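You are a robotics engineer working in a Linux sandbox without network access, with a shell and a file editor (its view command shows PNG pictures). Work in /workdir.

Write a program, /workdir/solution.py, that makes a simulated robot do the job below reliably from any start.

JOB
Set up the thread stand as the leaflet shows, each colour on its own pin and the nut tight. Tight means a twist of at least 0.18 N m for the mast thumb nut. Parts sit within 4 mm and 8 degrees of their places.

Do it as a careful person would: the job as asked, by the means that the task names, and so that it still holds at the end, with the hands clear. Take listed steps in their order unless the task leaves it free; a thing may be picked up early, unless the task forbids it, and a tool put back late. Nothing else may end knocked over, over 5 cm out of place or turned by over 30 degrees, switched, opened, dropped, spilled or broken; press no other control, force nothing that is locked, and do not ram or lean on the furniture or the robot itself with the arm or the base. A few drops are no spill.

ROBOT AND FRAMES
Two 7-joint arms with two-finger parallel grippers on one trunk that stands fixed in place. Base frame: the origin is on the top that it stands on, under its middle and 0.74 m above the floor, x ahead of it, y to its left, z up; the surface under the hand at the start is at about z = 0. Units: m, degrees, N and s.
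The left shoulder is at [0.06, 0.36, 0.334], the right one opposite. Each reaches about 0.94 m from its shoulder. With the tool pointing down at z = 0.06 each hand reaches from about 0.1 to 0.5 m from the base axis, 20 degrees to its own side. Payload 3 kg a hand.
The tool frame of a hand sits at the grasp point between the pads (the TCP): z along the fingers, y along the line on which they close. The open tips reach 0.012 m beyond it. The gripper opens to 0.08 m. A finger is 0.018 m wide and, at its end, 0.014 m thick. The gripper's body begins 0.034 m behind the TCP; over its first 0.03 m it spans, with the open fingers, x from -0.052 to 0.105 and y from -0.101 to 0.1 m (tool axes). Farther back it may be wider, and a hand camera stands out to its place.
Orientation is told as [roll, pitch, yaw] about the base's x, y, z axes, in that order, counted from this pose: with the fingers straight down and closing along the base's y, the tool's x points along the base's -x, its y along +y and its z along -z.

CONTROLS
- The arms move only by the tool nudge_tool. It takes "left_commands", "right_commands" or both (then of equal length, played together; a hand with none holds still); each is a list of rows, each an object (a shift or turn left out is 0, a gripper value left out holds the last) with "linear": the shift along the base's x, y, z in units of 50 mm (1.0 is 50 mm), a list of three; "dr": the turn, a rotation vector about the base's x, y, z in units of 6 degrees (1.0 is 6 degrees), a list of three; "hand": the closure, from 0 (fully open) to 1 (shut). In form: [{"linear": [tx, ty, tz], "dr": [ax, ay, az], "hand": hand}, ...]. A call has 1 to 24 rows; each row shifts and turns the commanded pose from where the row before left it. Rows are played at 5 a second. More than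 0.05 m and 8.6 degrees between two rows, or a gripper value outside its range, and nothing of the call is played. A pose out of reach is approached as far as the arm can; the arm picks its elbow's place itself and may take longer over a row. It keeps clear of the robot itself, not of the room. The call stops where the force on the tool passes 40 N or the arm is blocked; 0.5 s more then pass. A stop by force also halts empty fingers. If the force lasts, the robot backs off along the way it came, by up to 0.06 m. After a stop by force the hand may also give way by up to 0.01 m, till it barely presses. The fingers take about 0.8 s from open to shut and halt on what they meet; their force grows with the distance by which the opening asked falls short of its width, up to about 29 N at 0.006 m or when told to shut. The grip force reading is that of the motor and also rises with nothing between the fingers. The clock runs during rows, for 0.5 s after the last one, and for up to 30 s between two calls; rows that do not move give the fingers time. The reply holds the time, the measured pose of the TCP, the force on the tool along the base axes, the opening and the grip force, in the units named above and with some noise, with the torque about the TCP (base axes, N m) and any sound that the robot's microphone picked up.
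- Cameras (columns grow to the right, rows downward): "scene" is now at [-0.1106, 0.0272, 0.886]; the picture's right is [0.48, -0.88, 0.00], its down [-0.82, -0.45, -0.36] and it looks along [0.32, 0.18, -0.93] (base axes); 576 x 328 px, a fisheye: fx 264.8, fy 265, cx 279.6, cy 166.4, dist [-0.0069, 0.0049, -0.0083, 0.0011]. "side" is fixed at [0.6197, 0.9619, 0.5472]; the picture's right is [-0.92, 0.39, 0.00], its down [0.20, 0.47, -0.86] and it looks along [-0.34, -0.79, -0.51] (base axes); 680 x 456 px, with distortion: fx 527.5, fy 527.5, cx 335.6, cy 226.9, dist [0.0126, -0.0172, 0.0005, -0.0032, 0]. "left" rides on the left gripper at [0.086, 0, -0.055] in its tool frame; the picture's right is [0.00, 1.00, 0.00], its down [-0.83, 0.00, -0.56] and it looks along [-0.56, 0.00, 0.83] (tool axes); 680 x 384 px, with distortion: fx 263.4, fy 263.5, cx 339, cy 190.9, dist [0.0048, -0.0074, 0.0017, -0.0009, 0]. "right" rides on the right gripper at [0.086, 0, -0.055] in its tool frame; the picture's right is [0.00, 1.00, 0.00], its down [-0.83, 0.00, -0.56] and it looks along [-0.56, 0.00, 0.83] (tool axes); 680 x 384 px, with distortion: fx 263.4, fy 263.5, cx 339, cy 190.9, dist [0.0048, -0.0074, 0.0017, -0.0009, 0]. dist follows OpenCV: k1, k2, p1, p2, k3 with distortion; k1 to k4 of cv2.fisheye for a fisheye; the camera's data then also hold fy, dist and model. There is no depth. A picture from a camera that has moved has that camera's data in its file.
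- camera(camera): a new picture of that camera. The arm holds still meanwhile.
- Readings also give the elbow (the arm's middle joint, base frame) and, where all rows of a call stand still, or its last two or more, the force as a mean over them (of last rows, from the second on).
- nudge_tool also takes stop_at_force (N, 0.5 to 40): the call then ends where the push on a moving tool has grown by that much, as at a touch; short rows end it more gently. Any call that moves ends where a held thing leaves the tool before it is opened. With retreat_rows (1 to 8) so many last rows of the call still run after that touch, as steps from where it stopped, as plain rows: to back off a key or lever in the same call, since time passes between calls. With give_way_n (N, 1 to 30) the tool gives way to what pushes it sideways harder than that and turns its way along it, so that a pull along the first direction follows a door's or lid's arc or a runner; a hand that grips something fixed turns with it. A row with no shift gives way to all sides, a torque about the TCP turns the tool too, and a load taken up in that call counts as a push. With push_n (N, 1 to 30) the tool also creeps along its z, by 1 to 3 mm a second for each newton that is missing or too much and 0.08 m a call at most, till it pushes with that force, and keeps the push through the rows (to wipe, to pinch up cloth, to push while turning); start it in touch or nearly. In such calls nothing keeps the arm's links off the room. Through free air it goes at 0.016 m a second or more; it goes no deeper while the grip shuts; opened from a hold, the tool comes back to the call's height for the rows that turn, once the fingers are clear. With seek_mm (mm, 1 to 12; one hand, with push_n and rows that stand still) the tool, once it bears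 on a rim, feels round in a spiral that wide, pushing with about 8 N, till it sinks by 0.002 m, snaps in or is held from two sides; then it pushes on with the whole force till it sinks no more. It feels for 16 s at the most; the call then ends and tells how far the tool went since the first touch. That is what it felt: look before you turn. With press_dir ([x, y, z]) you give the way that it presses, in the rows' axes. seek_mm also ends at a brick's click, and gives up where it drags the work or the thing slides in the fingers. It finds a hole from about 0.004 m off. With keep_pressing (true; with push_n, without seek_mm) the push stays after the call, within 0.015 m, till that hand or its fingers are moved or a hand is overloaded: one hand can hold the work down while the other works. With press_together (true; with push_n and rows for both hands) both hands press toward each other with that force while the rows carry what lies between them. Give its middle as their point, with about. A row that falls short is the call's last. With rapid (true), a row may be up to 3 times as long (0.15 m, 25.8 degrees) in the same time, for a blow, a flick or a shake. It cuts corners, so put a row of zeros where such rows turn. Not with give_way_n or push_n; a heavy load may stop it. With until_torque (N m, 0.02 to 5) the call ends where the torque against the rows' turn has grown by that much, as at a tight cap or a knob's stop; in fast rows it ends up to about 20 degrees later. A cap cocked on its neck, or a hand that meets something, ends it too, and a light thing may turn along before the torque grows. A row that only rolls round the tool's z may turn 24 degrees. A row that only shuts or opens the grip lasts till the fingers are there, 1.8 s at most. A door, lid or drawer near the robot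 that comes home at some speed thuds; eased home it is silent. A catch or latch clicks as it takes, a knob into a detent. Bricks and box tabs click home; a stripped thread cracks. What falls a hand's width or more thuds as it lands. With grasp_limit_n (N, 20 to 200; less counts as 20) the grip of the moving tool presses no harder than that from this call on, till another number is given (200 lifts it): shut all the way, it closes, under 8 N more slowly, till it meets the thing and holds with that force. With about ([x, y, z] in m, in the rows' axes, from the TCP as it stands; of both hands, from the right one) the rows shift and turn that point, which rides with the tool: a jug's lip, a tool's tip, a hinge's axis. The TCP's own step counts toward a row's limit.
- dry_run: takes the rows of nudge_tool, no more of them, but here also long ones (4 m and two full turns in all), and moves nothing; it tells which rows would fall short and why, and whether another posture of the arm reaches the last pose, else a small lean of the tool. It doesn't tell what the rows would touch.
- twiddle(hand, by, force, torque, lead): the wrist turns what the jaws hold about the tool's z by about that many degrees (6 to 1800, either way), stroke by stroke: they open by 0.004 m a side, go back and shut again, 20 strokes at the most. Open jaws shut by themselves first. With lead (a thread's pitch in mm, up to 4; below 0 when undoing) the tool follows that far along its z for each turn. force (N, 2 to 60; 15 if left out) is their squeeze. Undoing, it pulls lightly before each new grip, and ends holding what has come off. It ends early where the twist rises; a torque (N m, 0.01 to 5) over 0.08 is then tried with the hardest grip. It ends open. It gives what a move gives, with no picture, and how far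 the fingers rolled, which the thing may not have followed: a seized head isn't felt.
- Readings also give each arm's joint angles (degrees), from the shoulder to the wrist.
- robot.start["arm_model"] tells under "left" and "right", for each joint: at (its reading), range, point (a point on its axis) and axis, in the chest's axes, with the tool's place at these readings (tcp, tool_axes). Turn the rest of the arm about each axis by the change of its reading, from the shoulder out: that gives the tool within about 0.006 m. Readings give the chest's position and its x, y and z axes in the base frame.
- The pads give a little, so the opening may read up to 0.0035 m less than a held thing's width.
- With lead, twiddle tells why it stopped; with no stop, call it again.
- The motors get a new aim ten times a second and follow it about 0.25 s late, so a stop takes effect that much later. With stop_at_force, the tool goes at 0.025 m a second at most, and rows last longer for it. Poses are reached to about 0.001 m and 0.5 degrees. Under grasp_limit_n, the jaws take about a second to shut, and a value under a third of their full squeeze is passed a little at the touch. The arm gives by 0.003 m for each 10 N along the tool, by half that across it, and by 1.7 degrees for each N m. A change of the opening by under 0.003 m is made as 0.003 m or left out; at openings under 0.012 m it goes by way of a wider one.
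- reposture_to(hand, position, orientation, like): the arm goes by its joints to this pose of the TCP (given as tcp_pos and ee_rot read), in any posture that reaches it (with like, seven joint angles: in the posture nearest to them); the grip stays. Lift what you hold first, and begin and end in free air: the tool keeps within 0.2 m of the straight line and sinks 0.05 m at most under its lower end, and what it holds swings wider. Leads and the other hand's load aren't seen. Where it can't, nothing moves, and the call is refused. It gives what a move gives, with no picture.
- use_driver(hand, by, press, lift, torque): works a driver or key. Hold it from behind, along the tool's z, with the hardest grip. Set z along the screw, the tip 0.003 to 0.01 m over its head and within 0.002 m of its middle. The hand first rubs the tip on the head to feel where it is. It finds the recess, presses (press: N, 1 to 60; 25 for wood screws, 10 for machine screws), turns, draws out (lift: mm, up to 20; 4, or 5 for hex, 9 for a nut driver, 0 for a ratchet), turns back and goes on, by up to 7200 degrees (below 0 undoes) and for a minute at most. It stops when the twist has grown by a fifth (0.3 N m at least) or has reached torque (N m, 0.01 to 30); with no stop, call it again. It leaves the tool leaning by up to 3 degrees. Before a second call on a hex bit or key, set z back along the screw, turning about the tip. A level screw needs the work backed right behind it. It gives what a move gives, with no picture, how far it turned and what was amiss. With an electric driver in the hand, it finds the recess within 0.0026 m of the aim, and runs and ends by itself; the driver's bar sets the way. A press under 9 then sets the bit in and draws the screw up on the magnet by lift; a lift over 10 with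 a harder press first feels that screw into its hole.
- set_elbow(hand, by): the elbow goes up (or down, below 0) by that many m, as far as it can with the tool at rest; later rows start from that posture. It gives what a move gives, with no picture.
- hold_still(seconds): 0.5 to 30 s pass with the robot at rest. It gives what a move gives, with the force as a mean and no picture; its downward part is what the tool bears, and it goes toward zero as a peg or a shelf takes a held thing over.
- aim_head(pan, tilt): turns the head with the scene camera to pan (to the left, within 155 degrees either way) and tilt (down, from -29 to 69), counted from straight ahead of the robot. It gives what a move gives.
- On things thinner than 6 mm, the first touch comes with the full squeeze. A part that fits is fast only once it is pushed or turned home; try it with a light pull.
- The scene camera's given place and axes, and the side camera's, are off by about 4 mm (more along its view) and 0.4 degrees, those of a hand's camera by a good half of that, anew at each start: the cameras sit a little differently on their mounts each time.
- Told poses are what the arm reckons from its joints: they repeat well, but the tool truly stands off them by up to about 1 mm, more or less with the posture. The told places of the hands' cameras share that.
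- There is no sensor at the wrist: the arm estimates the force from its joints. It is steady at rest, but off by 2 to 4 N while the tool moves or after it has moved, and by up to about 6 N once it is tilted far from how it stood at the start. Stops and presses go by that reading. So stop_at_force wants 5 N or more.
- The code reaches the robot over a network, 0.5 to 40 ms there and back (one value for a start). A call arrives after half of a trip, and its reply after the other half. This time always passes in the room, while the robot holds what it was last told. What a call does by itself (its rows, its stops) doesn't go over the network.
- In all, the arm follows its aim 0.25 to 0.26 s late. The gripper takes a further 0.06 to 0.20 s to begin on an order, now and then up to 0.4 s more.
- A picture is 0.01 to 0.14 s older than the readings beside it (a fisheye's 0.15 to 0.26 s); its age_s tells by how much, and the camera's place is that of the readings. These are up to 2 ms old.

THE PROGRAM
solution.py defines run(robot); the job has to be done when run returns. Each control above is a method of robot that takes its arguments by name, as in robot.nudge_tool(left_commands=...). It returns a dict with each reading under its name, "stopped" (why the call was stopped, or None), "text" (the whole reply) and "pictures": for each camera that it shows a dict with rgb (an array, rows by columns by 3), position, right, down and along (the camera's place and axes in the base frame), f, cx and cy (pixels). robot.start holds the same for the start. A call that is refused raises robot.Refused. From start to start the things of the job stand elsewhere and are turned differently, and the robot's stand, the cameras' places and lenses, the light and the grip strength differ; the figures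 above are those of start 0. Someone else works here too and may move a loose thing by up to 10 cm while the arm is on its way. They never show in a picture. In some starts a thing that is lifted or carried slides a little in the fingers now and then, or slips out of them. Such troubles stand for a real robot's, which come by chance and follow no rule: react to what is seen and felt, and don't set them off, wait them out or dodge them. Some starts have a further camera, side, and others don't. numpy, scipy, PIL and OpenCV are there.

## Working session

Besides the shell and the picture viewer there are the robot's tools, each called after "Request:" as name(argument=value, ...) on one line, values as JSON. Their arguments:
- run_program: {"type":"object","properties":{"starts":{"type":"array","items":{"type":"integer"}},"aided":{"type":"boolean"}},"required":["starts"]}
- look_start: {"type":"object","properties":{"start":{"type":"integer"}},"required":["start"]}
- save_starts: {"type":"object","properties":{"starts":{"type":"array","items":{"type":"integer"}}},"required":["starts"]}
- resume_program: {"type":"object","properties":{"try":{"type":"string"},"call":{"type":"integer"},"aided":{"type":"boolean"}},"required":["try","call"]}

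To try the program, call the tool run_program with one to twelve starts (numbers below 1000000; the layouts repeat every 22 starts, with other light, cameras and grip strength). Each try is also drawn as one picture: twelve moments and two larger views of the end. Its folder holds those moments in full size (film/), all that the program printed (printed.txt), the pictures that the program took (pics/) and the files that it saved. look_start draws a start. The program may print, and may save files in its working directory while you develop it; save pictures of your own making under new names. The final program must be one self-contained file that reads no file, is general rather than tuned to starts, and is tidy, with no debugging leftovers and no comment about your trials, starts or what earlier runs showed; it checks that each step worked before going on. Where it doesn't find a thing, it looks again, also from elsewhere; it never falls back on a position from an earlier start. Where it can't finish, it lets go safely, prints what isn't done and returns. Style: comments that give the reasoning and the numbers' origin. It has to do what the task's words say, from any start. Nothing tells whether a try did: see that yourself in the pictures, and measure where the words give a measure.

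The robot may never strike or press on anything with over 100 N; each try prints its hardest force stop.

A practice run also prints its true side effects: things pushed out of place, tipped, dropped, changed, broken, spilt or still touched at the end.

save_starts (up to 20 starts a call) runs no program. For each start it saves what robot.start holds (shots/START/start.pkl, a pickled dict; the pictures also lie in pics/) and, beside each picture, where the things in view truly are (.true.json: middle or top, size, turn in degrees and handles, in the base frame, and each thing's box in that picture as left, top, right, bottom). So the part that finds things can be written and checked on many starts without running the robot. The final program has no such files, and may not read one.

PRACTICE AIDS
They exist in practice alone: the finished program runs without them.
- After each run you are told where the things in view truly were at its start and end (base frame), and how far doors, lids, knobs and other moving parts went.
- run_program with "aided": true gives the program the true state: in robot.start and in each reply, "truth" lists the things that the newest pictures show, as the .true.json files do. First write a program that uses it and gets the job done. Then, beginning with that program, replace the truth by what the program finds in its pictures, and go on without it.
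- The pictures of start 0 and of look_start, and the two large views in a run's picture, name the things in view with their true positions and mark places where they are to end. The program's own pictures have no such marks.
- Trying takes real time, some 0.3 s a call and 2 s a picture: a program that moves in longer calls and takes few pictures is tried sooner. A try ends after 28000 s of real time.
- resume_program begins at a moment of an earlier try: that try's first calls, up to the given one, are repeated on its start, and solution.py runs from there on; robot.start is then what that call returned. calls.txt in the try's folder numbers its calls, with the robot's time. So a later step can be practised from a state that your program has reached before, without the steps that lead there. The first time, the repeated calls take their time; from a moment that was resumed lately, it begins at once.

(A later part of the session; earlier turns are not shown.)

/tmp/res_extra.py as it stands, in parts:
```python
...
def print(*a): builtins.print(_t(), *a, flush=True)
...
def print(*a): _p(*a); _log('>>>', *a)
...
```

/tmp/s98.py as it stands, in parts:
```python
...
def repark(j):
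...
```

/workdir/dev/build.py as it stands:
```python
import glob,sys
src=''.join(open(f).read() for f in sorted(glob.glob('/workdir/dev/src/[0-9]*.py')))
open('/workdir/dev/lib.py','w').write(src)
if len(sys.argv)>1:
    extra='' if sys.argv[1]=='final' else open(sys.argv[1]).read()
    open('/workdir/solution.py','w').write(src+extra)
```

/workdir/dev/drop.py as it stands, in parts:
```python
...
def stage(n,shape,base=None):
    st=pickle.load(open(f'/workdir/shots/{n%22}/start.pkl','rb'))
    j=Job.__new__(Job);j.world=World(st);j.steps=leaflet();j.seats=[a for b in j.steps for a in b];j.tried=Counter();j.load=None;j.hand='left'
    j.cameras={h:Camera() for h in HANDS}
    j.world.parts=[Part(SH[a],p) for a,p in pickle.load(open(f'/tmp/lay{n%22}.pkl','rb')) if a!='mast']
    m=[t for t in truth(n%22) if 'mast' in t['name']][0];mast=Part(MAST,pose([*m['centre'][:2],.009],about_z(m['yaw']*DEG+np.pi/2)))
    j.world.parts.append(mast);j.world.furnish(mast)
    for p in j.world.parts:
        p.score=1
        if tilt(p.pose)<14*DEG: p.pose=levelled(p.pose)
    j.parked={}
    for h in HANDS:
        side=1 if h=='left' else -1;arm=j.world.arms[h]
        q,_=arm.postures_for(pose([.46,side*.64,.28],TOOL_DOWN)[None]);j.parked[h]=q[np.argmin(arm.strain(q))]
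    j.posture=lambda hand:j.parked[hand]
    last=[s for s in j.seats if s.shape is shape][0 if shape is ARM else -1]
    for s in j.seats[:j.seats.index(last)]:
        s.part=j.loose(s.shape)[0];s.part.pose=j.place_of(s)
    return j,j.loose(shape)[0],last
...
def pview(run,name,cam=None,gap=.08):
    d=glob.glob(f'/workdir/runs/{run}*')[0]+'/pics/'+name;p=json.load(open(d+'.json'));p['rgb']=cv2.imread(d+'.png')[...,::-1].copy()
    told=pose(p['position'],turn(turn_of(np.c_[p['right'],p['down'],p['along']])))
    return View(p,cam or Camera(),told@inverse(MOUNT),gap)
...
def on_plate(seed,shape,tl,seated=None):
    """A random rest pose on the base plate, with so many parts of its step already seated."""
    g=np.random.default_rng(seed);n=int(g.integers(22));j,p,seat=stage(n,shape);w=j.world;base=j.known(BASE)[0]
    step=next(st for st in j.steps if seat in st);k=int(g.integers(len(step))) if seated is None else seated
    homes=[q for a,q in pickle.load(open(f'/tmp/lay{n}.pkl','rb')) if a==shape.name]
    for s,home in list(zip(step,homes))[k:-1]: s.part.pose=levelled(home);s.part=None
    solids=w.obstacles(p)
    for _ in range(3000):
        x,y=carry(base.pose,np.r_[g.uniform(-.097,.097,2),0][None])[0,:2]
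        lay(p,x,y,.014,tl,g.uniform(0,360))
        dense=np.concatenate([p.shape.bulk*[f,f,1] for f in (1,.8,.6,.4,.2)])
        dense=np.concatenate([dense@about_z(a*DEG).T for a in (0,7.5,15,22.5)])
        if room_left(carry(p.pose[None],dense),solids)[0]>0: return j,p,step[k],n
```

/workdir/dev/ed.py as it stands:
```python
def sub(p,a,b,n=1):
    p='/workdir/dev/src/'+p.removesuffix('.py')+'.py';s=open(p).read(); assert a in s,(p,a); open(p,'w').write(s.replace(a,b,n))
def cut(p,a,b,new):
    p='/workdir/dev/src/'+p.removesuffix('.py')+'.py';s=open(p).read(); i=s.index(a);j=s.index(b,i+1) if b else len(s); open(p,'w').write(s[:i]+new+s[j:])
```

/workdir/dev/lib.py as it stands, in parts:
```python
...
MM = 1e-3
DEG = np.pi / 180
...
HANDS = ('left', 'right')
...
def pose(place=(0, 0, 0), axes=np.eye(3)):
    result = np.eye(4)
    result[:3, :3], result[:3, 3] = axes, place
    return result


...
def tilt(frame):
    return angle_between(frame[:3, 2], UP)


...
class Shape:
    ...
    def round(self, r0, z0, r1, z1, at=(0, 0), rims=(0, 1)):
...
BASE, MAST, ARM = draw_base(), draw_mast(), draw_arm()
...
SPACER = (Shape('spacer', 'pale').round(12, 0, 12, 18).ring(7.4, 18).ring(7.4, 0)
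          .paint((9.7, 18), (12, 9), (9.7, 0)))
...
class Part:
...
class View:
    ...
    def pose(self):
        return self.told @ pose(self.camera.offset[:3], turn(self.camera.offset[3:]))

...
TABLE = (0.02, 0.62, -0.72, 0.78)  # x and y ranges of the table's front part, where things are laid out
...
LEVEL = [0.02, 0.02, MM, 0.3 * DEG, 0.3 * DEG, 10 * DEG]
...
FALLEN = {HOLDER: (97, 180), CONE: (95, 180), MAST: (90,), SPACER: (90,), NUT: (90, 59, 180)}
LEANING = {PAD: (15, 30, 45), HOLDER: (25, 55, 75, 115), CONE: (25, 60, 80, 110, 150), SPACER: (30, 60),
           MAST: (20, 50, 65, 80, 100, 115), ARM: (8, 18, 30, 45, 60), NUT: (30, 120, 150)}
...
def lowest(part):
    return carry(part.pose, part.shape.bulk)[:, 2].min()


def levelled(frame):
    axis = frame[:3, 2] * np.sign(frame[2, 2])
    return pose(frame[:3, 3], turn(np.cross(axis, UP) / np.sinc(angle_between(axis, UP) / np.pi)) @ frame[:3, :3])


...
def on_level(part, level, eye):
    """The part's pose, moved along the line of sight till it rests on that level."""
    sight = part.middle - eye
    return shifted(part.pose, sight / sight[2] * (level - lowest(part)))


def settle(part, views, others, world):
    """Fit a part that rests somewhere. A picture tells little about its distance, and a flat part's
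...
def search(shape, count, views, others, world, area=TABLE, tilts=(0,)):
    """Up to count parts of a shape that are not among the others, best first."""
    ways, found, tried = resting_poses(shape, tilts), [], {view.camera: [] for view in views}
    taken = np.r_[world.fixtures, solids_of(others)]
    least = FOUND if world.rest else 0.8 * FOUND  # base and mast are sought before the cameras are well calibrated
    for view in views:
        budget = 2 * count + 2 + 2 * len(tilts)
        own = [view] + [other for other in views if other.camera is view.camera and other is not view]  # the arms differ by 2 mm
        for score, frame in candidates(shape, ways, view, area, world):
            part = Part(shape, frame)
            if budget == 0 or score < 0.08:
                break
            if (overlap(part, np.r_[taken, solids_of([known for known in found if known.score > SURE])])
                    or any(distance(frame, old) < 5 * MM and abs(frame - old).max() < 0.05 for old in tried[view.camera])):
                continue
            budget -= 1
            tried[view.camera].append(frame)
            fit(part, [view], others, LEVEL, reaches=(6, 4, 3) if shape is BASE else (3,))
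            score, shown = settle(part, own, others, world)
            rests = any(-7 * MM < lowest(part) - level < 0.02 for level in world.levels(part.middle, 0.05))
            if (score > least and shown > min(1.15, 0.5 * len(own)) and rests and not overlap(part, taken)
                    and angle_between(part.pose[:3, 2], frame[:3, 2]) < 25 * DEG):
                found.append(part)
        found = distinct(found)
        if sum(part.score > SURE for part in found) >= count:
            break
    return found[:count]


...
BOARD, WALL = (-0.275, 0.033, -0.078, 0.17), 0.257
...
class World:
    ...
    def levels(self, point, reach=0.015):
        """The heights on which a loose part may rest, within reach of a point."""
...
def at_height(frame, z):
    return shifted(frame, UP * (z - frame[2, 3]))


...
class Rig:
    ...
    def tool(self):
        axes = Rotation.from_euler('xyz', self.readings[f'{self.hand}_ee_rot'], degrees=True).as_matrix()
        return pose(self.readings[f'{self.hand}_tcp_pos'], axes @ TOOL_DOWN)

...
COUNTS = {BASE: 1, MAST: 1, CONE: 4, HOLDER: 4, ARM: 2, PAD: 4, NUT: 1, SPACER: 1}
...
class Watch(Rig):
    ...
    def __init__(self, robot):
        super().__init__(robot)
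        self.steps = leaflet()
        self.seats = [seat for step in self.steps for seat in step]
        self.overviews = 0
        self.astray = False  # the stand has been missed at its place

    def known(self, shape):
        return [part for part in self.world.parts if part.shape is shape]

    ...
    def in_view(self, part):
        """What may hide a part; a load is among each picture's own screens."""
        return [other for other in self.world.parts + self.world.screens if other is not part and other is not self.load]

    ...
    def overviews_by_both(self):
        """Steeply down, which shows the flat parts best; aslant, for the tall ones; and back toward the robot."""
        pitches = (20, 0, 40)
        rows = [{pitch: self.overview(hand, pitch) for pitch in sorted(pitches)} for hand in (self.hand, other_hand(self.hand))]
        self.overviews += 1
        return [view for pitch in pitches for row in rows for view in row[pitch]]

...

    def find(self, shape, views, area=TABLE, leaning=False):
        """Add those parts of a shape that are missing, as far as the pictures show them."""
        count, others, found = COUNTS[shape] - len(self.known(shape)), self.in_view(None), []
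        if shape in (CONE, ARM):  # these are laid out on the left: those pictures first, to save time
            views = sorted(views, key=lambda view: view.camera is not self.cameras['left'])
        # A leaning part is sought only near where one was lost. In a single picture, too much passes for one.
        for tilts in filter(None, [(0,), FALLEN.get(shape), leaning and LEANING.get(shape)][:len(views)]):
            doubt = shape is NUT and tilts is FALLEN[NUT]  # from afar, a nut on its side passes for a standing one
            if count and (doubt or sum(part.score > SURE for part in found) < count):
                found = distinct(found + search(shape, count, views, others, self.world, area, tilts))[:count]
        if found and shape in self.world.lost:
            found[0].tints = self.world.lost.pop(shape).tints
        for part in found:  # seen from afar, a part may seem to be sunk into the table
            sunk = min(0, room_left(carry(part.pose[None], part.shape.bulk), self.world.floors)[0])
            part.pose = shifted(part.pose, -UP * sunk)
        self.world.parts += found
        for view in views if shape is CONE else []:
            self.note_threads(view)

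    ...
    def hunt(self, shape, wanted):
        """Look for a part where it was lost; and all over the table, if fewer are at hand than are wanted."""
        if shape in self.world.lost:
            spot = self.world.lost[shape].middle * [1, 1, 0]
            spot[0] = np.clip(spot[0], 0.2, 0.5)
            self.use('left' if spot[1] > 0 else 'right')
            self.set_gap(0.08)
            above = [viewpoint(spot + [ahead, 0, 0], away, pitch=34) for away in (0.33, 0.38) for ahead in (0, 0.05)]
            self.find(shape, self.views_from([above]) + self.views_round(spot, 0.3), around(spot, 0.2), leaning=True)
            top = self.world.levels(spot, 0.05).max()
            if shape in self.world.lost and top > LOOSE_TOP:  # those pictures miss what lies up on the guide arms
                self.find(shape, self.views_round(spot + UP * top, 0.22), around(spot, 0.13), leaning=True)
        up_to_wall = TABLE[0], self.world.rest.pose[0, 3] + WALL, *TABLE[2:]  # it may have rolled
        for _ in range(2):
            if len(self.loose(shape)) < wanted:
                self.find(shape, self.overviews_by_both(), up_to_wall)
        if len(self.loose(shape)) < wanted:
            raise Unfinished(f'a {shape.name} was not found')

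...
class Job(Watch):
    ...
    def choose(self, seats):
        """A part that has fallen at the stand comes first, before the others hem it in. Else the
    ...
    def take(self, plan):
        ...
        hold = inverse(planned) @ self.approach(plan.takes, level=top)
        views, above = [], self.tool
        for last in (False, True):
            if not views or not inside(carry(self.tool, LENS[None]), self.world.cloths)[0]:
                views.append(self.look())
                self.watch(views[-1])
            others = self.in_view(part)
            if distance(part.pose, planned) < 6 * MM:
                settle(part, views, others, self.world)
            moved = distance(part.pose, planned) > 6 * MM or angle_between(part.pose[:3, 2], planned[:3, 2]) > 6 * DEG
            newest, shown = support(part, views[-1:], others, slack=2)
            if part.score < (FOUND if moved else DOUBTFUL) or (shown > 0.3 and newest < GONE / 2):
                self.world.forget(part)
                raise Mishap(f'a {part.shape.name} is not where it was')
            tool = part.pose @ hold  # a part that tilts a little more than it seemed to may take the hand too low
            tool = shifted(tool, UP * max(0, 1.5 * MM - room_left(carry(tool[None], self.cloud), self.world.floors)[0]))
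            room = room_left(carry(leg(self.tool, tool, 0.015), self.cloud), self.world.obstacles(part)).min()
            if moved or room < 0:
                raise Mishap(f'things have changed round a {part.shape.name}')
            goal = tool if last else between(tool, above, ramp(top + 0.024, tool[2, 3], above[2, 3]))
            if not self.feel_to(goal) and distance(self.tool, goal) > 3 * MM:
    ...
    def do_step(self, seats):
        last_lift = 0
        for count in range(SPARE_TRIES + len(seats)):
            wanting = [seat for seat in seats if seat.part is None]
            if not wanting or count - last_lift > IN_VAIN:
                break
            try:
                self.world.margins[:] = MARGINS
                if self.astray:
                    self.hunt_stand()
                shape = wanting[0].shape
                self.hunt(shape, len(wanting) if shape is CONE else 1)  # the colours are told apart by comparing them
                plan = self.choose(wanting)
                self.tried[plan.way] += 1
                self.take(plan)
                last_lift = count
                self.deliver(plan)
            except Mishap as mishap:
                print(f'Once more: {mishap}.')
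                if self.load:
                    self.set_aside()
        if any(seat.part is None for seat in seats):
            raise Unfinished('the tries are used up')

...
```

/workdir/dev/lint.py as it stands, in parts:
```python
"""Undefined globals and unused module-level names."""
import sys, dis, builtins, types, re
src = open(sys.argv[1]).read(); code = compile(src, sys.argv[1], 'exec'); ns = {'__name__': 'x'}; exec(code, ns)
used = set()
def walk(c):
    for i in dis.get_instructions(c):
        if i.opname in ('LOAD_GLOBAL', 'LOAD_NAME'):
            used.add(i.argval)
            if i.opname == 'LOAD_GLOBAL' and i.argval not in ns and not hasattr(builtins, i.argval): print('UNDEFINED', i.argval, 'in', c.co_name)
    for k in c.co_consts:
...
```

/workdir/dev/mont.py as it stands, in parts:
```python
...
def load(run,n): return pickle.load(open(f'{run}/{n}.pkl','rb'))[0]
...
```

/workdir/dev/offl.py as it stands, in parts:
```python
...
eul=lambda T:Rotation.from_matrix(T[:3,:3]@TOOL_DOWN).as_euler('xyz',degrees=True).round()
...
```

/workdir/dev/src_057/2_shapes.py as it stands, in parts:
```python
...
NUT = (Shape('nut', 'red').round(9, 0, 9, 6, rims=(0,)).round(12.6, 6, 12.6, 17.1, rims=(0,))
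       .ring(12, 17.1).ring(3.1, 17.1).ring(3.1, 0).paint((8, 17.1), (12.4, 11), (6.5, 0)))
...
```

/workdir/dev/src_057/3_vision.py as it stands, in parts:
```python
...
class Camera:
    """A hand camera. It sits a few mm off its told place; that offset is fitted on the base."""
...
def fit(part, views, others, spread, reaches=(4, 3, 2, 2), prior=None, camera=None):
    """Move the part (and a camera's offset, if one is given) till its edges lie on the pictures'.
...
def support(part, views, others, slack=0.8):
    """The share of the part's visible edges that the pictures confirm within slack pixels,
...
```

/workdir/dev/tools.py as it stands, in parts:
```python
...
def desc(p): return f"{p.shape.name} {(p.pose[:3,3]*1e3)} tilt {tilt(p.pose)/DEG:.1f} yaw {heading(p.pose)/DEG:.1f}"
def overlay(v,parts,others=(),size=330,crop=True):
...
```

View /tmp/v267.png

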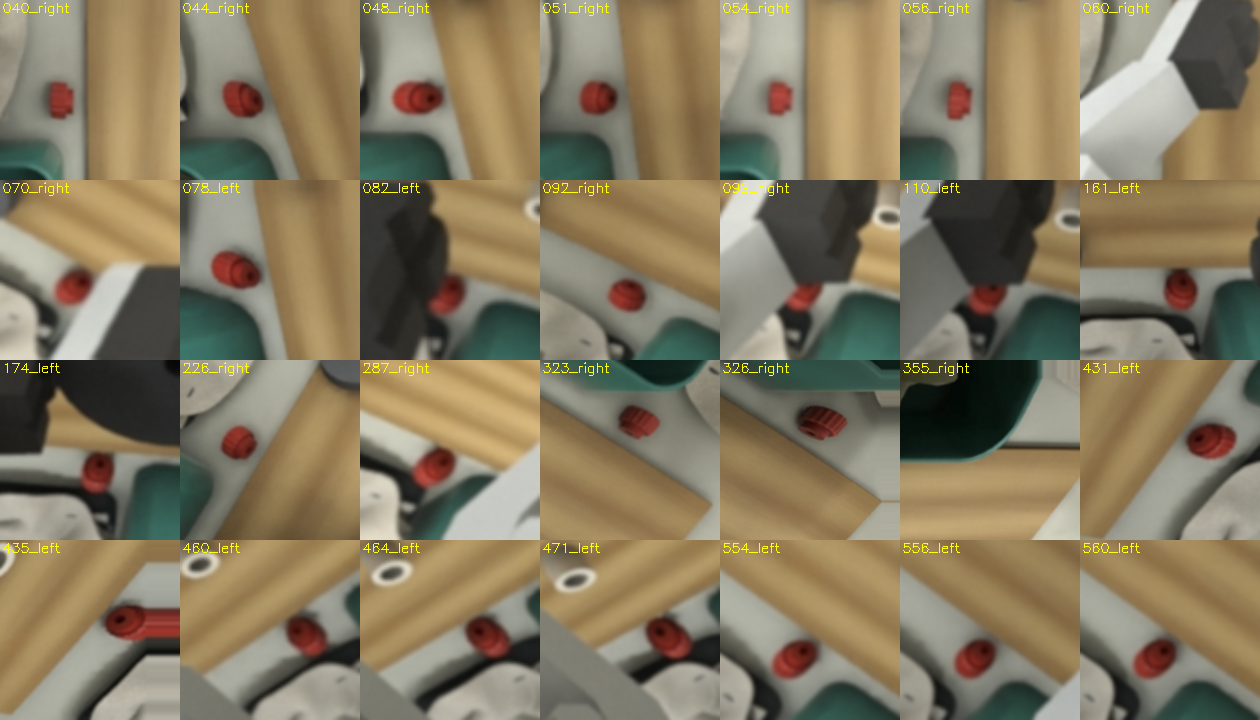

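```bash
cd /workdir/dev; export OMP_NUM_THREADS=1 PYTHONPATH=$PYTHONPATH:.; sed -n '228,257p' src/3_vision.py; sed -n 1,60p src/7_grips.py; cat > /tmp/c256.py <<'EOF'
from drop import *
R='057_start256'
fs=[f.split('/')[-1][:-5] for f in sorted(glob.glob(f'/workdir/runs/{R}/pics/*t.json'),key=lambda p:int(p.split('/')[-1].split('_')[0]))]
fs=[f for f in fs if not f.startswith('000')]
j,p,seat=stage(256,SPACER);w=j.world
parts=[Part(SH[a],q) for a,q in pickle.load(open(f'/tmp/lay{256%22}.pkl','rb')) if a!='spacer']
w.parts=parts
cams={h:Camera() for h in HANDS}
vs=[pview(R,f,cams[f.split('_')[1]]) for f in fs[:26]]
b=[q for q in parts if q.shape is BASE][0]
for h in HANDS:
    for _ in range(2): fit(b,[v for v in vs if v.camera is cams[h]],[],LEVEL,(8,6,4,3,2,2),prior=at_height(levelled(b.pose),0),camera=cams[h])
print([(f,eul(v.tool)[1]) for f,v in zip(fs,vs)])
vs=sorted([v for v in vs[:20] if abs(eul(v.tool)[2])<3],key=lambda v:{2:0,0:1,4:2}.get(round(eul(v.tool)[1]/10),3))
ims=[]
for t in ((0,),FALLEN[SPACER]):
    for q in search(SPACER,1,vs,parts+w.screens,w,TABLE,t):
        print(desc(q),round(q.score,2),[tuple(np.round(support(q,[v],parts+w.screens,1),2).tolist()) for v in vs])
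        ims+=[cv2.resize(overlay(v,[q]),(220,220)) for v in vs if support(q,[v],parts+w.screens,1)[1]>0.1][:6]
ims+=[ims[0]*0]*(-len(ims)%6)
cv2.imwrite('/tmp/v256.png',np.vstack([np.hstack(ims[i:i+6]) for i in range(0,len(ims),6)]))
EOF
timeout 100 python3 /tmp/c256.py
```

```text
def colour_weights(part, points, view, others):
    """The base's label is as red as the nut, and its letters offer edges: red in line with it counts less."""
    eye, labels = view.pose[:3, 3], [placed(LABEL, other.pose) for other in others if other.shape is BASE]
    if part.shape is not NUT or not labels:
        return np.ones(len(points))
    return np.where(hidden(eye + FAR * unit(points - eye), eye, np.array(labels)), 0.4, 1)


def support(part, views, others, slack=0.8):
    """The share of the part's visible edges that the pictures confirm within slack pixels,
    lowered where its colour is wrong; and how much of it they show, in whole views."""
    scores, shares, tints = [], [], []
    for view in views:
        solids = in_the_way(part, view, others)
        _, _, offsets, clear, share = matches(part, view, 2, solids)
        if share < 0.15:
            continue
        scores.append(np.mean(clear * ramp(abs(offsets), 1.5 * slack, 0.5 * slack)))
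        shares.append(share)
        if part.shape.colour:
            spots = carry(part.pose, part.shape.spots)
            spots = spots[view.sees(spots, np.r_[solids, part.solids()])]
            tints.extend(likeness(view.colours(spots), part.shape.colour, view.light) * colour_weights(part, spots, view, others))
    if not scores:
        return 0.0, 0.0
    return np.average(scores, weights=shares) * (ramp(np.mean(tints), 0.1, 0.6) if tints else 1), sum(shares)


# ----------------------------------------------------------- grips and seats

# Where the fingers take a part: (height of the TCP on its axis, width there, cost), in mm.
# Deep grips come first, since they leave room for a part to slide.
GRIPS = {PAD: [(14, 58, 0)], HOLDER: [(37, 36, 0), (46, 34, 1.5), (52, 33, 3)],
         CONE: [(92, 49, 0), (117, 29, 1), (70, 54, 1.5)], MAST: [(191, 10, 0), (150, 14, 1)],
         ARM: [(8, 20, 0), (12, 20, 3.5)], SPACER: [(14.5, 24, 0)], NUT: [(15.5, 25, 0)]}
LYING_GRIPS = {HOLDER: [(28, 38, 0)], MAST: [(160, 14, 0), (135, 14, 1)], SPACER: [(9, 24, 0)], NUT: [(11.5, 25, 0)]}
UPTURNED_GRIPS = {HOLDER: [(14, 39, 0)], CONE: [(20, 60, 0)], NUT: [(0.5, 25, 0)]}
SPINS = {MAST: 4, ARM: 2}  # a square part is taken across its flats; a round one from any side
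LEANS = (0, 10, -10, 20, -20, 26, -26, 32, -32, 45, -45, 60, -60, 75, -75, 90, -90, 110, -110, 135, -135)
TIPS = {shape: (0, 10, -10, 20, -20) for shape in (HOLDER, SPACER, NUT)}  # these topple only beyond 40 degrees


class Seat:
    """Where a part belongs, in the frame of what carries it (mm).

    entry is the height over the seat at which the part meets its pin or hole, and drop
    how far it may slide by itself if the hand can't follow. play is the miss that still enters.
    """

    def __init__(self, name, shape, carrier, place, entry, drop, play, degrees=0):
        self.name, self.shape, self.carrier, self.part = name, shape, carrier, None
        self.local = pose(np.array(place) * MM, about_z(degrees * DEG))
        self.entry, self.drop, self.play = np.array([entry, drop, play]) * MM


def leaflet():
    """The seats in the leaflet's steps. Seen from the FRONT label, the cones are black and white
    in front and green and khaki behind; the lower arm serves black and khaki."""
    pins = {'black': (-1, 1), 'white': (-1, -1), 'green': (1, 1), 'khaki': (1, -1)}
    pins = {colour: np.array(side) * PIN_PITCH for colour, side in pins.items()}
    on_pad = PLATE_TOP + 10
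    return [
        [Seat(f'pad for {colour}', PAD, BASE, [*pin, PLATE_TOP], PIN_TOP - PLATE_TOP, 48, 2.5)
         for colour, pin in pins.items()],
        [Seat(f'holder for {colour}', HOLDER, BASE, [*pin, on_pad], PIN_TOP - on_pad, 12, 1.8)
         for colour, pin in pins.items()],
        [Seat('mast', MAST, BASE, [0, 0, PLATE_TOP], 46 - PLATE_TOP, 0, 2.5, degrees=45)],
        [Seat(f'{colour} cone', CONE, BASE, [*pin, on_pad], PIN_TOP - on_pad, 0, 5) for colour, pin in pins.items()],
        [Seat('lower guide arm', ARM, MAST, [0, 0, 176], 44, 12, 2.5, degrees=90)],
        [Seat('spacer', SPACER, MAST, [0, 0, 182], 38, 6, 2.5)],
        [Seat('upper guide arm', ARM, MAST, [0, 0, 200], 20, 0, 2.5)],
        [Seat('nut', NUT, MAST, [0, 0, 206], 14, 0, 1.4)]]


def spins(count):
    return [pose(axes=about_z(2 * np.pi * index / count)) for index in range(count)]


def upturned(part):
    return part.shape in UPTURNED_GRIPS and tilt(part.pose) > 150 * DEG


def grips(part):
    """For each grip: its cost, the tool's pose in the part's frame, the part's width there,
    and the tool poses that take the part so."""
    upright = tilt(part.pose) < 40 * DEG
    table = (GRIPS if upright else UPTURNED_GRIPS if upturned(part) else LYING_GRIPS).get(part.shape, GRIPS[part.shape])
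    blind = part.shape is ARM  # a camera that leans down to a guide arm sees nothing beyond it
[('011_left', np.float64(-0.0)), ('015_left', np.float64(-0.0)), ('018_left', np.float64(-0.0)), ('021_left', np.float64(20.0)), ('024_left', np.float64(20.0)), ('027_left', np.float64(20.0)), ('030_left', np.float64(39.0)), ('033_left', np.float64(40.0)), ('037_left', np.float64(40.0)), ('043_right', np.float64(-0.0)), ('046_right', np.float64(-0.0)), ('048_right', np.float64(-0.0)), ('051_right', np.float64(20.0)), ('053_right', np.float64(20.0)), ('056_right', np.float64(20.0)), ('059_right', np.float64(40.0)), ('062_right', np.float64(40.0)), ('064_right', np.float64(40.0)), ('068_right', np.float64(-1.0)), ('072_right', np.float64(-0.0)), ('082_left', np.float64(-0.0)), ('085_left', np.float64(-0.0)), ('091_right', np.float64(-0.0)), ('095_right', np.float64(-0.0)), ('099_right', np.float64(-0.0)), ('102_right', np.float64(-0.0))]
spacer [400.9 -46.3  20.8] tilt 96.1 yaw -112.3 0.62 [(0.0, 0.0), (0.0, 0.0), (0.72, 0.96), (0.13, 1.0), (0.02, 0.74), (0.03, 1.0), (0.34, 0.34), (0.0, 0.0), (0.0, 0.0), (0.12, 1.0), (0.03, 1.0), (0.14, 1.0), (0.0, 0.0), (0.0, 0.0), (0.0, 0.0), (0.0, 0.0), (0.0, 0.0), (0.0, 0.0)]
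```

```bash
cd /workdir/dev; export OMP_NUM_THREADS=1 PYTHONPATH=$PYTHONPATH:.; for d in ../runs/*_start*; do n=${d##*start}; if [ $((n%22)) -eq 3 ] 2>/dev/null; then echo "$d: $(grep -i -E 'Once more.*nut|is set up|Not done' $d/printed.txt | cut -c1-80| uniq | tr '\n' '|')"; fi; done; cat > /tmp/c267.py <<'EOF'
from drop import *
for R in ('051_start245',):
    fs=[f.split('/')[-1][:-5] for f in sorted(glob.glob(f'/workdir/runs/{R}/pics/*t.json'),key=lambda p:int(p.split('/')[-1].split('_')[0]))]
    print(' | '.join(f"{f} {(pview(R,f).tool[:3,3]*1e3).round().astype(int).tolist()} {eul(pview(R,f).tool).astype(int).tolist()}" for f in fs[-16:]))
R='057_start267'
j,p,seat=stage(267,NUT);repark(j);w=j.world;print(desc(p))
fs=[f.split('/')[-1][:-5] for f in sorted(glob.glob(f'/workdir/runs/{R}/pics/*left.json'),key=lambda p:int(p.split('/')[-1].split('_')[0]))]
cam=Camera();vs=[pview(R,f,cam) for f in fs[1:14]];b=Part(BASE,j.known(BASE)[0].pose)
for _ in range(2): fit(b,vs,[],LEVEL,(8,6,4,3,2,2),prior=at_height(levelled(b.pose),0),camera=cam)
plan=j.choose([seat]);print(plan.hand,plan.cost,w.brush,plan.width,[(round(o.cost,1),(o.tool[:3,3]*1e3).round(),eul(o.tool)) for o in plan.takes][:5])
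v=[pview(R,f,cam,.037) for f in ('641_left','645_left')]
print(settle(p,v,j.in_view(p),w),desc(p),p.middle*1e3)
plan=j.choose([seat]);print(plan.hand,plan.cost,w.brush,plan.width,[(round(o.cost,1),(o.tool[:3,3]*1e3).round(),eul(o.tool)) for o in plan.takes][:5])
a,c=v[0].tool[:3,3],v[1].tool[:3,3];print('line',[(a+(c-a)*(z-a[2])/(c[2]-a[2]))*1e3 for z in (.013,.018,.022)])
EOF
timeout 100 python3 /tmp/c267.py; sed -n '592,606p' ../runs/057_start267/calls.txt | awk '{printf "%s:%s:%s ", $1,$2,$4} END {print ""}'; grep -n "^NUT" -A4 src/2_shapes.py
```

```text
../runs/006_start25: 
../runs/023_start69: 
../runs/024_start69: [1101.9  139 c617 p135] Once more: no way is found to take a nut.|[1101.9  142 c617 p135] Once more: no way is found to take a nut.|[1101.9  145 c617 p135] Once more: no way is found to take a nut.|[1101.9  147 c617 p135] Once more: no way is found to take a nut.|[1101.9  150 c617 p135] Once more: no way is found to take a nut.|[1101.9  152 c617 p135] Once more: no way is found to take a nut.|[1101.9  154 c617 p135] Once more: no way is found to take a nut.|[1101.9  157 c617 p135] Once more: no way is found to take a nut.|[1101.9  159 c617 p135] Once more: no way is found to take a nut.|[1101.9  161 c617 p135] Once more: no way is found to take a nut.|[1132.5  162 c621 p135] Not done: nut, tightening the nut.|
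../runs/030_start91: [1026.5  171 c518 p102] Once more: the nut has slipped out of the fingers.|[1102.5  179 c557 p109] Once more: things have changed round a nut.|[1354.3  182 c611 p118] The thread stand is set up, and its nut is tight.|
../runs/032_start113: [1349.6  196 c617 p123] The thread stand is set up, and its nut is tight.|
../runs/038_start157: [1197.4  174 c593 p117] Once more: things have changed round a nut.|[1238.8  181 c610 p120] Once more: the nut has slipped out of the fingers.|[1476.8  186 c660 p129] The thread stand is set up, and its nut is tight.|
../runs/042_start201: [1176.7  192 c570 p116] Once more: things have changed round a nut.|[1292.3  221 c615 p120] Once more: things have changed round a nut.|[1307.5  224 c621 p122] Once more: the hand met something on its way down to a n|[1590.3  230 c680 p131] The thread stand is set up, and its nut is tight.|
../runs/043_start223: Once more: things have changed round a nut.|The thread stand is set up, and its nut is tight.|
../runs/051_start245: Once more: things have changed round a nut.|The thread stand is set up, and its nut is tight.|
../runs/053_start25: 
../runs/057_start267: Once more: the jaws did not get hold of a nut.|Once more: a nut is not where it was.|Once more: no way is found to take a nut.|Not done: nut, tightening the nut.|
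648_left [285, -355, 163] [0, 32, 109] | 652_left [309, -423, 50] [1, 34, 109] | 656_left [285, -357, 163] [0, 32, 110] | 660_left [308, -421, 56] [2, 36, 111] | 669_left [374, -245, 169] [0, 32, -160] | 689_right [382, -244, 163] [0, -33, 176] | 692_right [382, -242, 59] [0, -32, 174] | 698_right [380, -241, 163] [0, -25, 173] | 701_right [380, -242, 58] [0, -29, 173] | 710_right [382, -246, 163] [-1, 50, -30] | 721_right [379, -244, 160] [0, 0, -50] | 724_right [382, -244, 49] [0, 0, -50] | 736_right [383, -79, 273] [-1, 0, -135] | 738_right [327, -23, 274] [-1, 0, -135] | 742_right [353, -51, 260] [0, -1, -135] | 755_right [353, -48, 260] [-1, 2, 79]
park left [460. 640. 280.] [ 35.  -6.  -0. 134.   0.  52.  35.]
park right [ 440. -560.  280.] [-28. -17.  -0. 145.  -0.  52. -28.]
nut [ 318.3 -434.2   12.8] tilt 89.6 yaw -93.2
right 16.692826080419355 0.0 0.027536009665892536 [(np.float64(7.0), array([ 317., -441.,   18.]), array([  0.,  20., 110.])), (np.float64(7.0), array([ 317., -441.,   18.]), array([  0.,  20., 110.])), (np.float64(7.3), array([ 317., -441.,   18.]), array([  0.,  20., 110.]))]
(np.float64(0.6269291385772218), np.float64(2.0)) nut [ 318.5 -434.    16.9] tilt 92.6 yaw 85.6 [ 317.9 -442.6   16.5]
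right 16.449506549134878 0.0 0.027531378013635917 [(np.float64(6.9), array([ 317., -441.,   21.]), array([ -0.,  20., 110.])), (np.float64(6.8), array([ 317., -441.,   21.]), array([ -0.,  20., 110.])), (np.float64(7.1), array([ 317., -441.,   21.]), array([ -0.,  20., 110.]))]
line [array([ 320. , -444.8,   13. ]), array([ 318.9, -441.9,   18. ]), array([ 317.9, -439.6,   22. ])]
592:1170.9:camera 593:1174.1:nudge_tool 594:1175.8:nudge_tool 595:1177.4:nudge_tool 596:1184.9:nudge_tool 597:1193.6:reposture_to 598:1193.7:dry_run 599:1193.7:camera 600:1195.8:reposture_to 601:1197.1:reposture_to 602:1199.4:reposture_to 603:1201.8:reposture_to 604:1204.0:reposture_to 605:1206.5:nudge_tool 606:1208.0:reposture_to 
149:NUT = (Shape('nut', 'red').round(9, 0, 9, 6, rims=(0,)).round(12.6, 6, 12.6, 17.1, rims=(0,))
150-       .ring(12, 17.1).ring(3.1, 17.1).ring(3.1, 0).paint((8, 17.1), (12.4, 11), (6.5, 0)))
151-# The wooden socket in which the mast is kept; it is fixed to the workplace.
152-RACK = Shape("mast's rest", None).block(13.5, 13.5, 0, 30)
153-BIN = Shape('bin', None).block(155, 99, 0, 80)
```

View /tmp/v256.png

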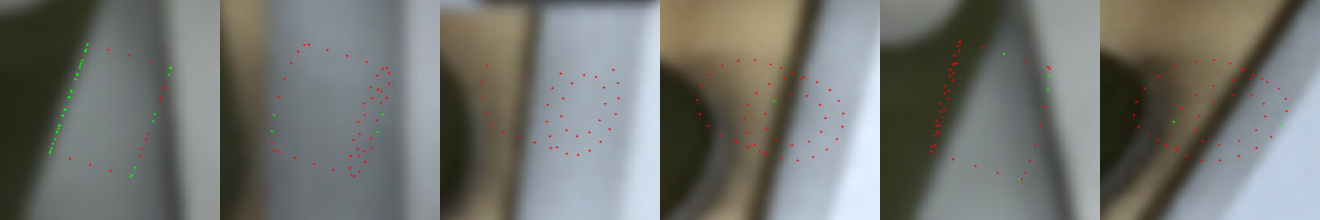

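```bash
cd /workdir/dev; export OMP_NUM_THREADS=1 PYTHONPATH=$PYTHONPATH:.; python3 - <<'EOF'
from ed import *
sub('9a_watch','''        self.overviews = 0
''','''        self.overviews, self.hunts = 0, 0  # the hunts are counted since a part was last lifted
''')
sub('9a_watch','''        """Look for a part where it was lost; and all over the table, if fewer are at hand than are wanted."""
        if shape in self.world.lost:
''','''        """Look for a part where it was lost; and all over the table, if fewer are at hand than are wanted."""
        up_to_wall = TABLE[0], self.world.rest.pose[0, 3] + WALL, *TABLE[2:]  # it may have rolled
        self.hunts += shape in self.world.lost
        if shape in self.world.lost and self.hunts % 3 == 0:  # something else may keep passing for it thereabouts
            self.find(shape, self.overviews_by_both(), up_to_wall)
        if shape in self.world.lost:
''')
sub('9a_watch','''        up_to_wall = TABLE[0], self.world.rest.pose[0, 3] + WALL, *TABLE[2:]  # it may have rolled
        for _ in range(2):
''','''        for _ in range(2):
''')
sub('9b_job','''                last_lift = count
''','''                last_lift, self.hunts = count, 0
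''')
sub('4_search','''            rests = any(''','''            if shape is SPACER and tilts != (0,):  # any two edges may pass for a lying one: all pictures have to agree
                score = min(score, support(part, views, others, slack=2)[0] + 0.1)
            rests = any(''')
sub('9b_job','''                settle(part, views, others, self.world)
''','''                settle(part, views, others, self.world)
                level, *further = self.world.levels(part.middle, 5 * MM)
                if part.shape in (NUT, SPACER) and not further and 0 < lowest(part) - level < 6 * MM:
                    part.pose = on_level(part, level, views[-1].pose[:3, 3])  # so small a part hardly shows its distance
''')
EOF
python3 build.py; python3 lint.py lib.py; cat > /tmp/d256.py <<'EOF'
from drop import *
import sys
def one(R):
    n=int(R.split('start')[1])
    fs=[f.split('/')[-1][:-5] for f in sorted(glob.glob(f'/workdir/runs/{R}/pics/*t.json'),key=lambda p:int(p.split('/')[-1].split('_')[0]))]
    fs=[f for f in fs if not f.startswith('000')]
    j,p,seat=stage(n,SPACER);w=j.world
    w.parts=parts=[Part(SH[a],q) for a,q in pickle.load(open(f'/tmp/lay{n%22}.pkl','rb')) if a!='spacer']
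    vs=[pview(R,f,j.cameras[f.split('_')[1]]) for f in fs[:26]]
    b=[q for q in parts if q.shape is BASE][0]
    for h in HANDS:
        for _ in range(2): fit(b,[v for v in vs if v.camera is j.cameras[h]],[],LEVEL,(8,6,4,3,2,2),prior=at_height(levelled(b.pose),0),camera=j.cameras[h])
    vs=sorted([v for v in vs[:20] if abs(eul(v.tool)[2])<3],key=lambda v:{2:0,0:1,4:2}.get(round(eul(v.tool)[1]/10),3))
    j.find(SPACER,vs)
    print(R,'true',desc(p),'| found',[(desc(q),round(float(q.score),2),round(float(support(q,vs,j.in_view(q),2)[0]),2)) for q in j.known(SPACER)],flush=True)
lying=[n for n in range(22) if any(a=='spacer' and 40*DEG<tilt(q)<140*DEG for a,q in pickle.load(open(f'/tmp/lay{n}.pkl','rb')))]
print('lying',lying)
runs=[d.split('/')[-1] for d in sorted(glob.glob('/workdir/runs/0[45]*_start*')) if int(d.split('start')[1])%22 in lying+[14] and d.split('/')[-1][:3] in ('042','043','051','056','057')]
from multiprocessing import Pool
with Pool(4) as P_: P_.map(one,runs[-8:])
EOF
timeout 120 python3 /tmp/d256.py
```

```text
unused: []
attrs never set: set() | methods never called: []
lying []
056_start256 true spacer [ 503.5 -478.2    6.1] tilt 0.0 yaw 0.0 | found [('spacer [196.    5.6  12.7] tilt 92.3 yaw -179.8', 0.66, 0.6)]
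057_start256 true spacer [ 503.5 -478.2    6.1] tilt 0.0 yaw 0.0 | found [('spacer [216.7  17.2  17.1] tilt 87.5 yaw -179.5', 0.53, 0.64)]
```

```bash
cd /workdir/dev; export OMP_NUM_THREADS=1 PYTHONPATH=$PYTHONPATH:.; cat > /tmp/e256.py <<'EOF'
from drop import *
import sys
def one(R):
    n=int(R.split('start')[1])
    fs=[f.split('/')[-1][:-5] for f in sorted(glob.glob(f'/workdir/runs/{R}/pics/*t.json'),key=lambda p:int(p.split('/')[-1].split('_')[0]))]
    fs=[f for f in fs if not f.startswith('000')]
    j,p,seat=stage(n,SPACER);w=j.world
    for s in j.seats: s.part=None
    w.parts=parts=[Part(SH[a],q) for a,q in pickle.load(open(f'/tmp/lay{n%22}.pkl','rb')) if a in ('base','mast')]
    vs=[pview(R,f,j.cameras[f.split('_')[1]]) for f in fs[:28]]
    for v,f in zip(vs,fs): v.name=f
    b=[q for q in parts if q.shape is BASE][0]
    for h in HANDS:
        for _ in range(2): fit(b,[v for v in vs if v.camera is j.cameras[h]],[],LEVEL,(8,6,4,3,2,2),prior=at_height(levelled(b.pose),0),camera=j.cameras[h])
    near=vs[18:]
    vs=sorted(vs[:18],key=lambda v:{2:0,0:1,4:2}.get(round(eul(v.tool)[1]/10),3))
    for shape in COUNTS: j.find(shape,vs)
    out=[R,len(w.parts)];ims=[]
    p.pose=pose([.498,-.4775,.009]);oth=[q for q in j.in_view(None) if q.shape is not SPACER]
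    out+=[settle(p,[v for v in vs if 'right' in v.name],oth,w)]
    for q in j.known(SPACER)+[p]:
        s=[(v,support(q,[v],oth,1)) for v in vs+near]
        out+=['\n',desc(q),round(float(q.score),2),[(v.name,round(float(a),2),round(float(c),2)) for v,(a,c) in s if c>0]]
        t=[cv2.resize(overlay(v,[q]),(200,200)) for v,(a,c) in s if c>0][:6];ims.append(np.hstack(t+[t[0]*0]*(6-len(t))))
    print(*out,flush=True);return ims
from multiprocessing import Pool
with Pool(2) as P_: cv2.imwrite('/tmp/v256.png',np.vstack(sum(P_.map(one,['056_start256','057_start256']),[])))
EOF
timeout 150 python3 /tmp/e256.py
```

```text
(no output)
```

View /tmp/v256.png

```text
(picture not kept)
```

```bash
cd /workdir/dev; pkill -f /tmp/e256.py; export OMP_NUM_THREADS=1 PYTHONPATH=$PYTHONPATH:.; python3 - <<'EOF'
from ed import *
sub('9a_watch','''    def find(self, shape, views, area=TABLE, leaning=False):''','''    def find(self, shape, views, area=TABLE, fallen=True, leaning=False):''')
sub('9a_watch','''[(0,), FALLEN.get(shape), leaning and LEANING.get(shape)]''','''[(0,), fallen and FALLEN.get(shape), leaning and LEANING.get(shape)]''')
sub('9a_watch','''            for shape in COUNTS:
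                self.find(shape, views)
''','''            for shape in COUNTS:  # a spacer on its side is too plain to be told before the table has emptied
                self.find(shape, views, fallen=shape is not SPACER)
''')
EOF
python3 build.py; python3 lint.py lib.py; python3 build.py final; cp ../solution.py solution_058.py; rm -rf src_058; cp -r src src_058; diff solution_057.py solution_058.py; timeout 40 python3 - <<'EOF'
from drop import *
R='057_start267'
j,p,seat=stage(267,NUT);w=j.world
v=[pview(R,f,j.cameras['left'],.037) for f in ('641_left','645_left')]
settle(p,v,j.in_view(p),w);level,*further=w.levels(p.middle,5*MM);print(p.middle*1e3,level,further,lowest(p),Part(NUT,on_level(p,level,v[-1].pose[:3,3])).middle*1e3)
for pt in ([.355,-.05,.23],[.3,.3,0],[.4,-.3,0],[.355,-.15,.02]): print(w.levels(np.array(pt),5*MM))
EOF
```

```text
unused: []
attrs never set: set() | methods never called: []
714a715,716
>             if shape is SPACER and tilts != (0,):  # any two edges may pass for a lying one: all pictures have to agree
>                 score = min(score, support(part, views, others, slack=2)[0] + 0.1)
1526c1528
<         self.overviews = 0
---
>         self.overviews, self.hunts = 0, 0  # the hunts are counted since a part was last lifted
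1588c1590
<     def find(self, shape, views, area=TABLE, leaning=False):
---
>     def find(self, shape, views, area=TABLE, fallen=True, leaning=False):
1594c1596
<         for tilts in filter(None, [(0,), FALLEN.get(shape), leaning and LEANING.get(shape)][:len(views)]):
---
>         for tilts in filter(None, [(0,), fallen and FALLEN.get(shape), leaning and LEANING.get(shape)][:len(views)]):
1659,1660c1661,1662
<             for shape in COUNTS:
<                 self.find(shape, views)
---
>             for shape in COUNTS:  # a spacer on its side is too plain to be told before the table has emptied
>                 self.find(shape, views, fallen=shape is not SPACER)
1666a1669,1672
>         up_to_wall = TABLE[0], self.world.rest.pose[0, 3] + WALL, *TABLE[2:]  # it may have rolled
>         self.hunts += shape in self.world.lost
>         if shape in self.world.lost and self.hunts % 3 == 0:  # something else may keep passing for it thereabouts
>             self.find(shape, self.overviews_by_both(), up_to_wall)
1677d1682
<         up_to_wall = TABLE[0], self.world.rest.pose[0, 3] + WALL, *TABLE[2:]  # it may have rolled
1955a1961,1963
>                 level, *further = self.world.levels(part.middle, 5 * MM)
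>                 if part.shape in (NUT, SPACER) and not further and 0 < lowest(part) - level < 6 * MM:
>                     part.pose = on_level(part, level, views[-1].pose[:3, 3])  # so small a part hardly shows its distance
2184c2192
<                 last_lift = count
---
>                 last_lift, self.hunts = count, 0
[ 319.3 -446.1   18.7] 0.001 [] 0.005733540947649654 [ 319.1 -445.5   14. ]
[0.  0.  0.1 0.1 0.2 0.2 0.2]
[0. 0. 0.]
[0.]
[0.  0.  0.  0.1 0.1 0.2 0.2 0.2]
```

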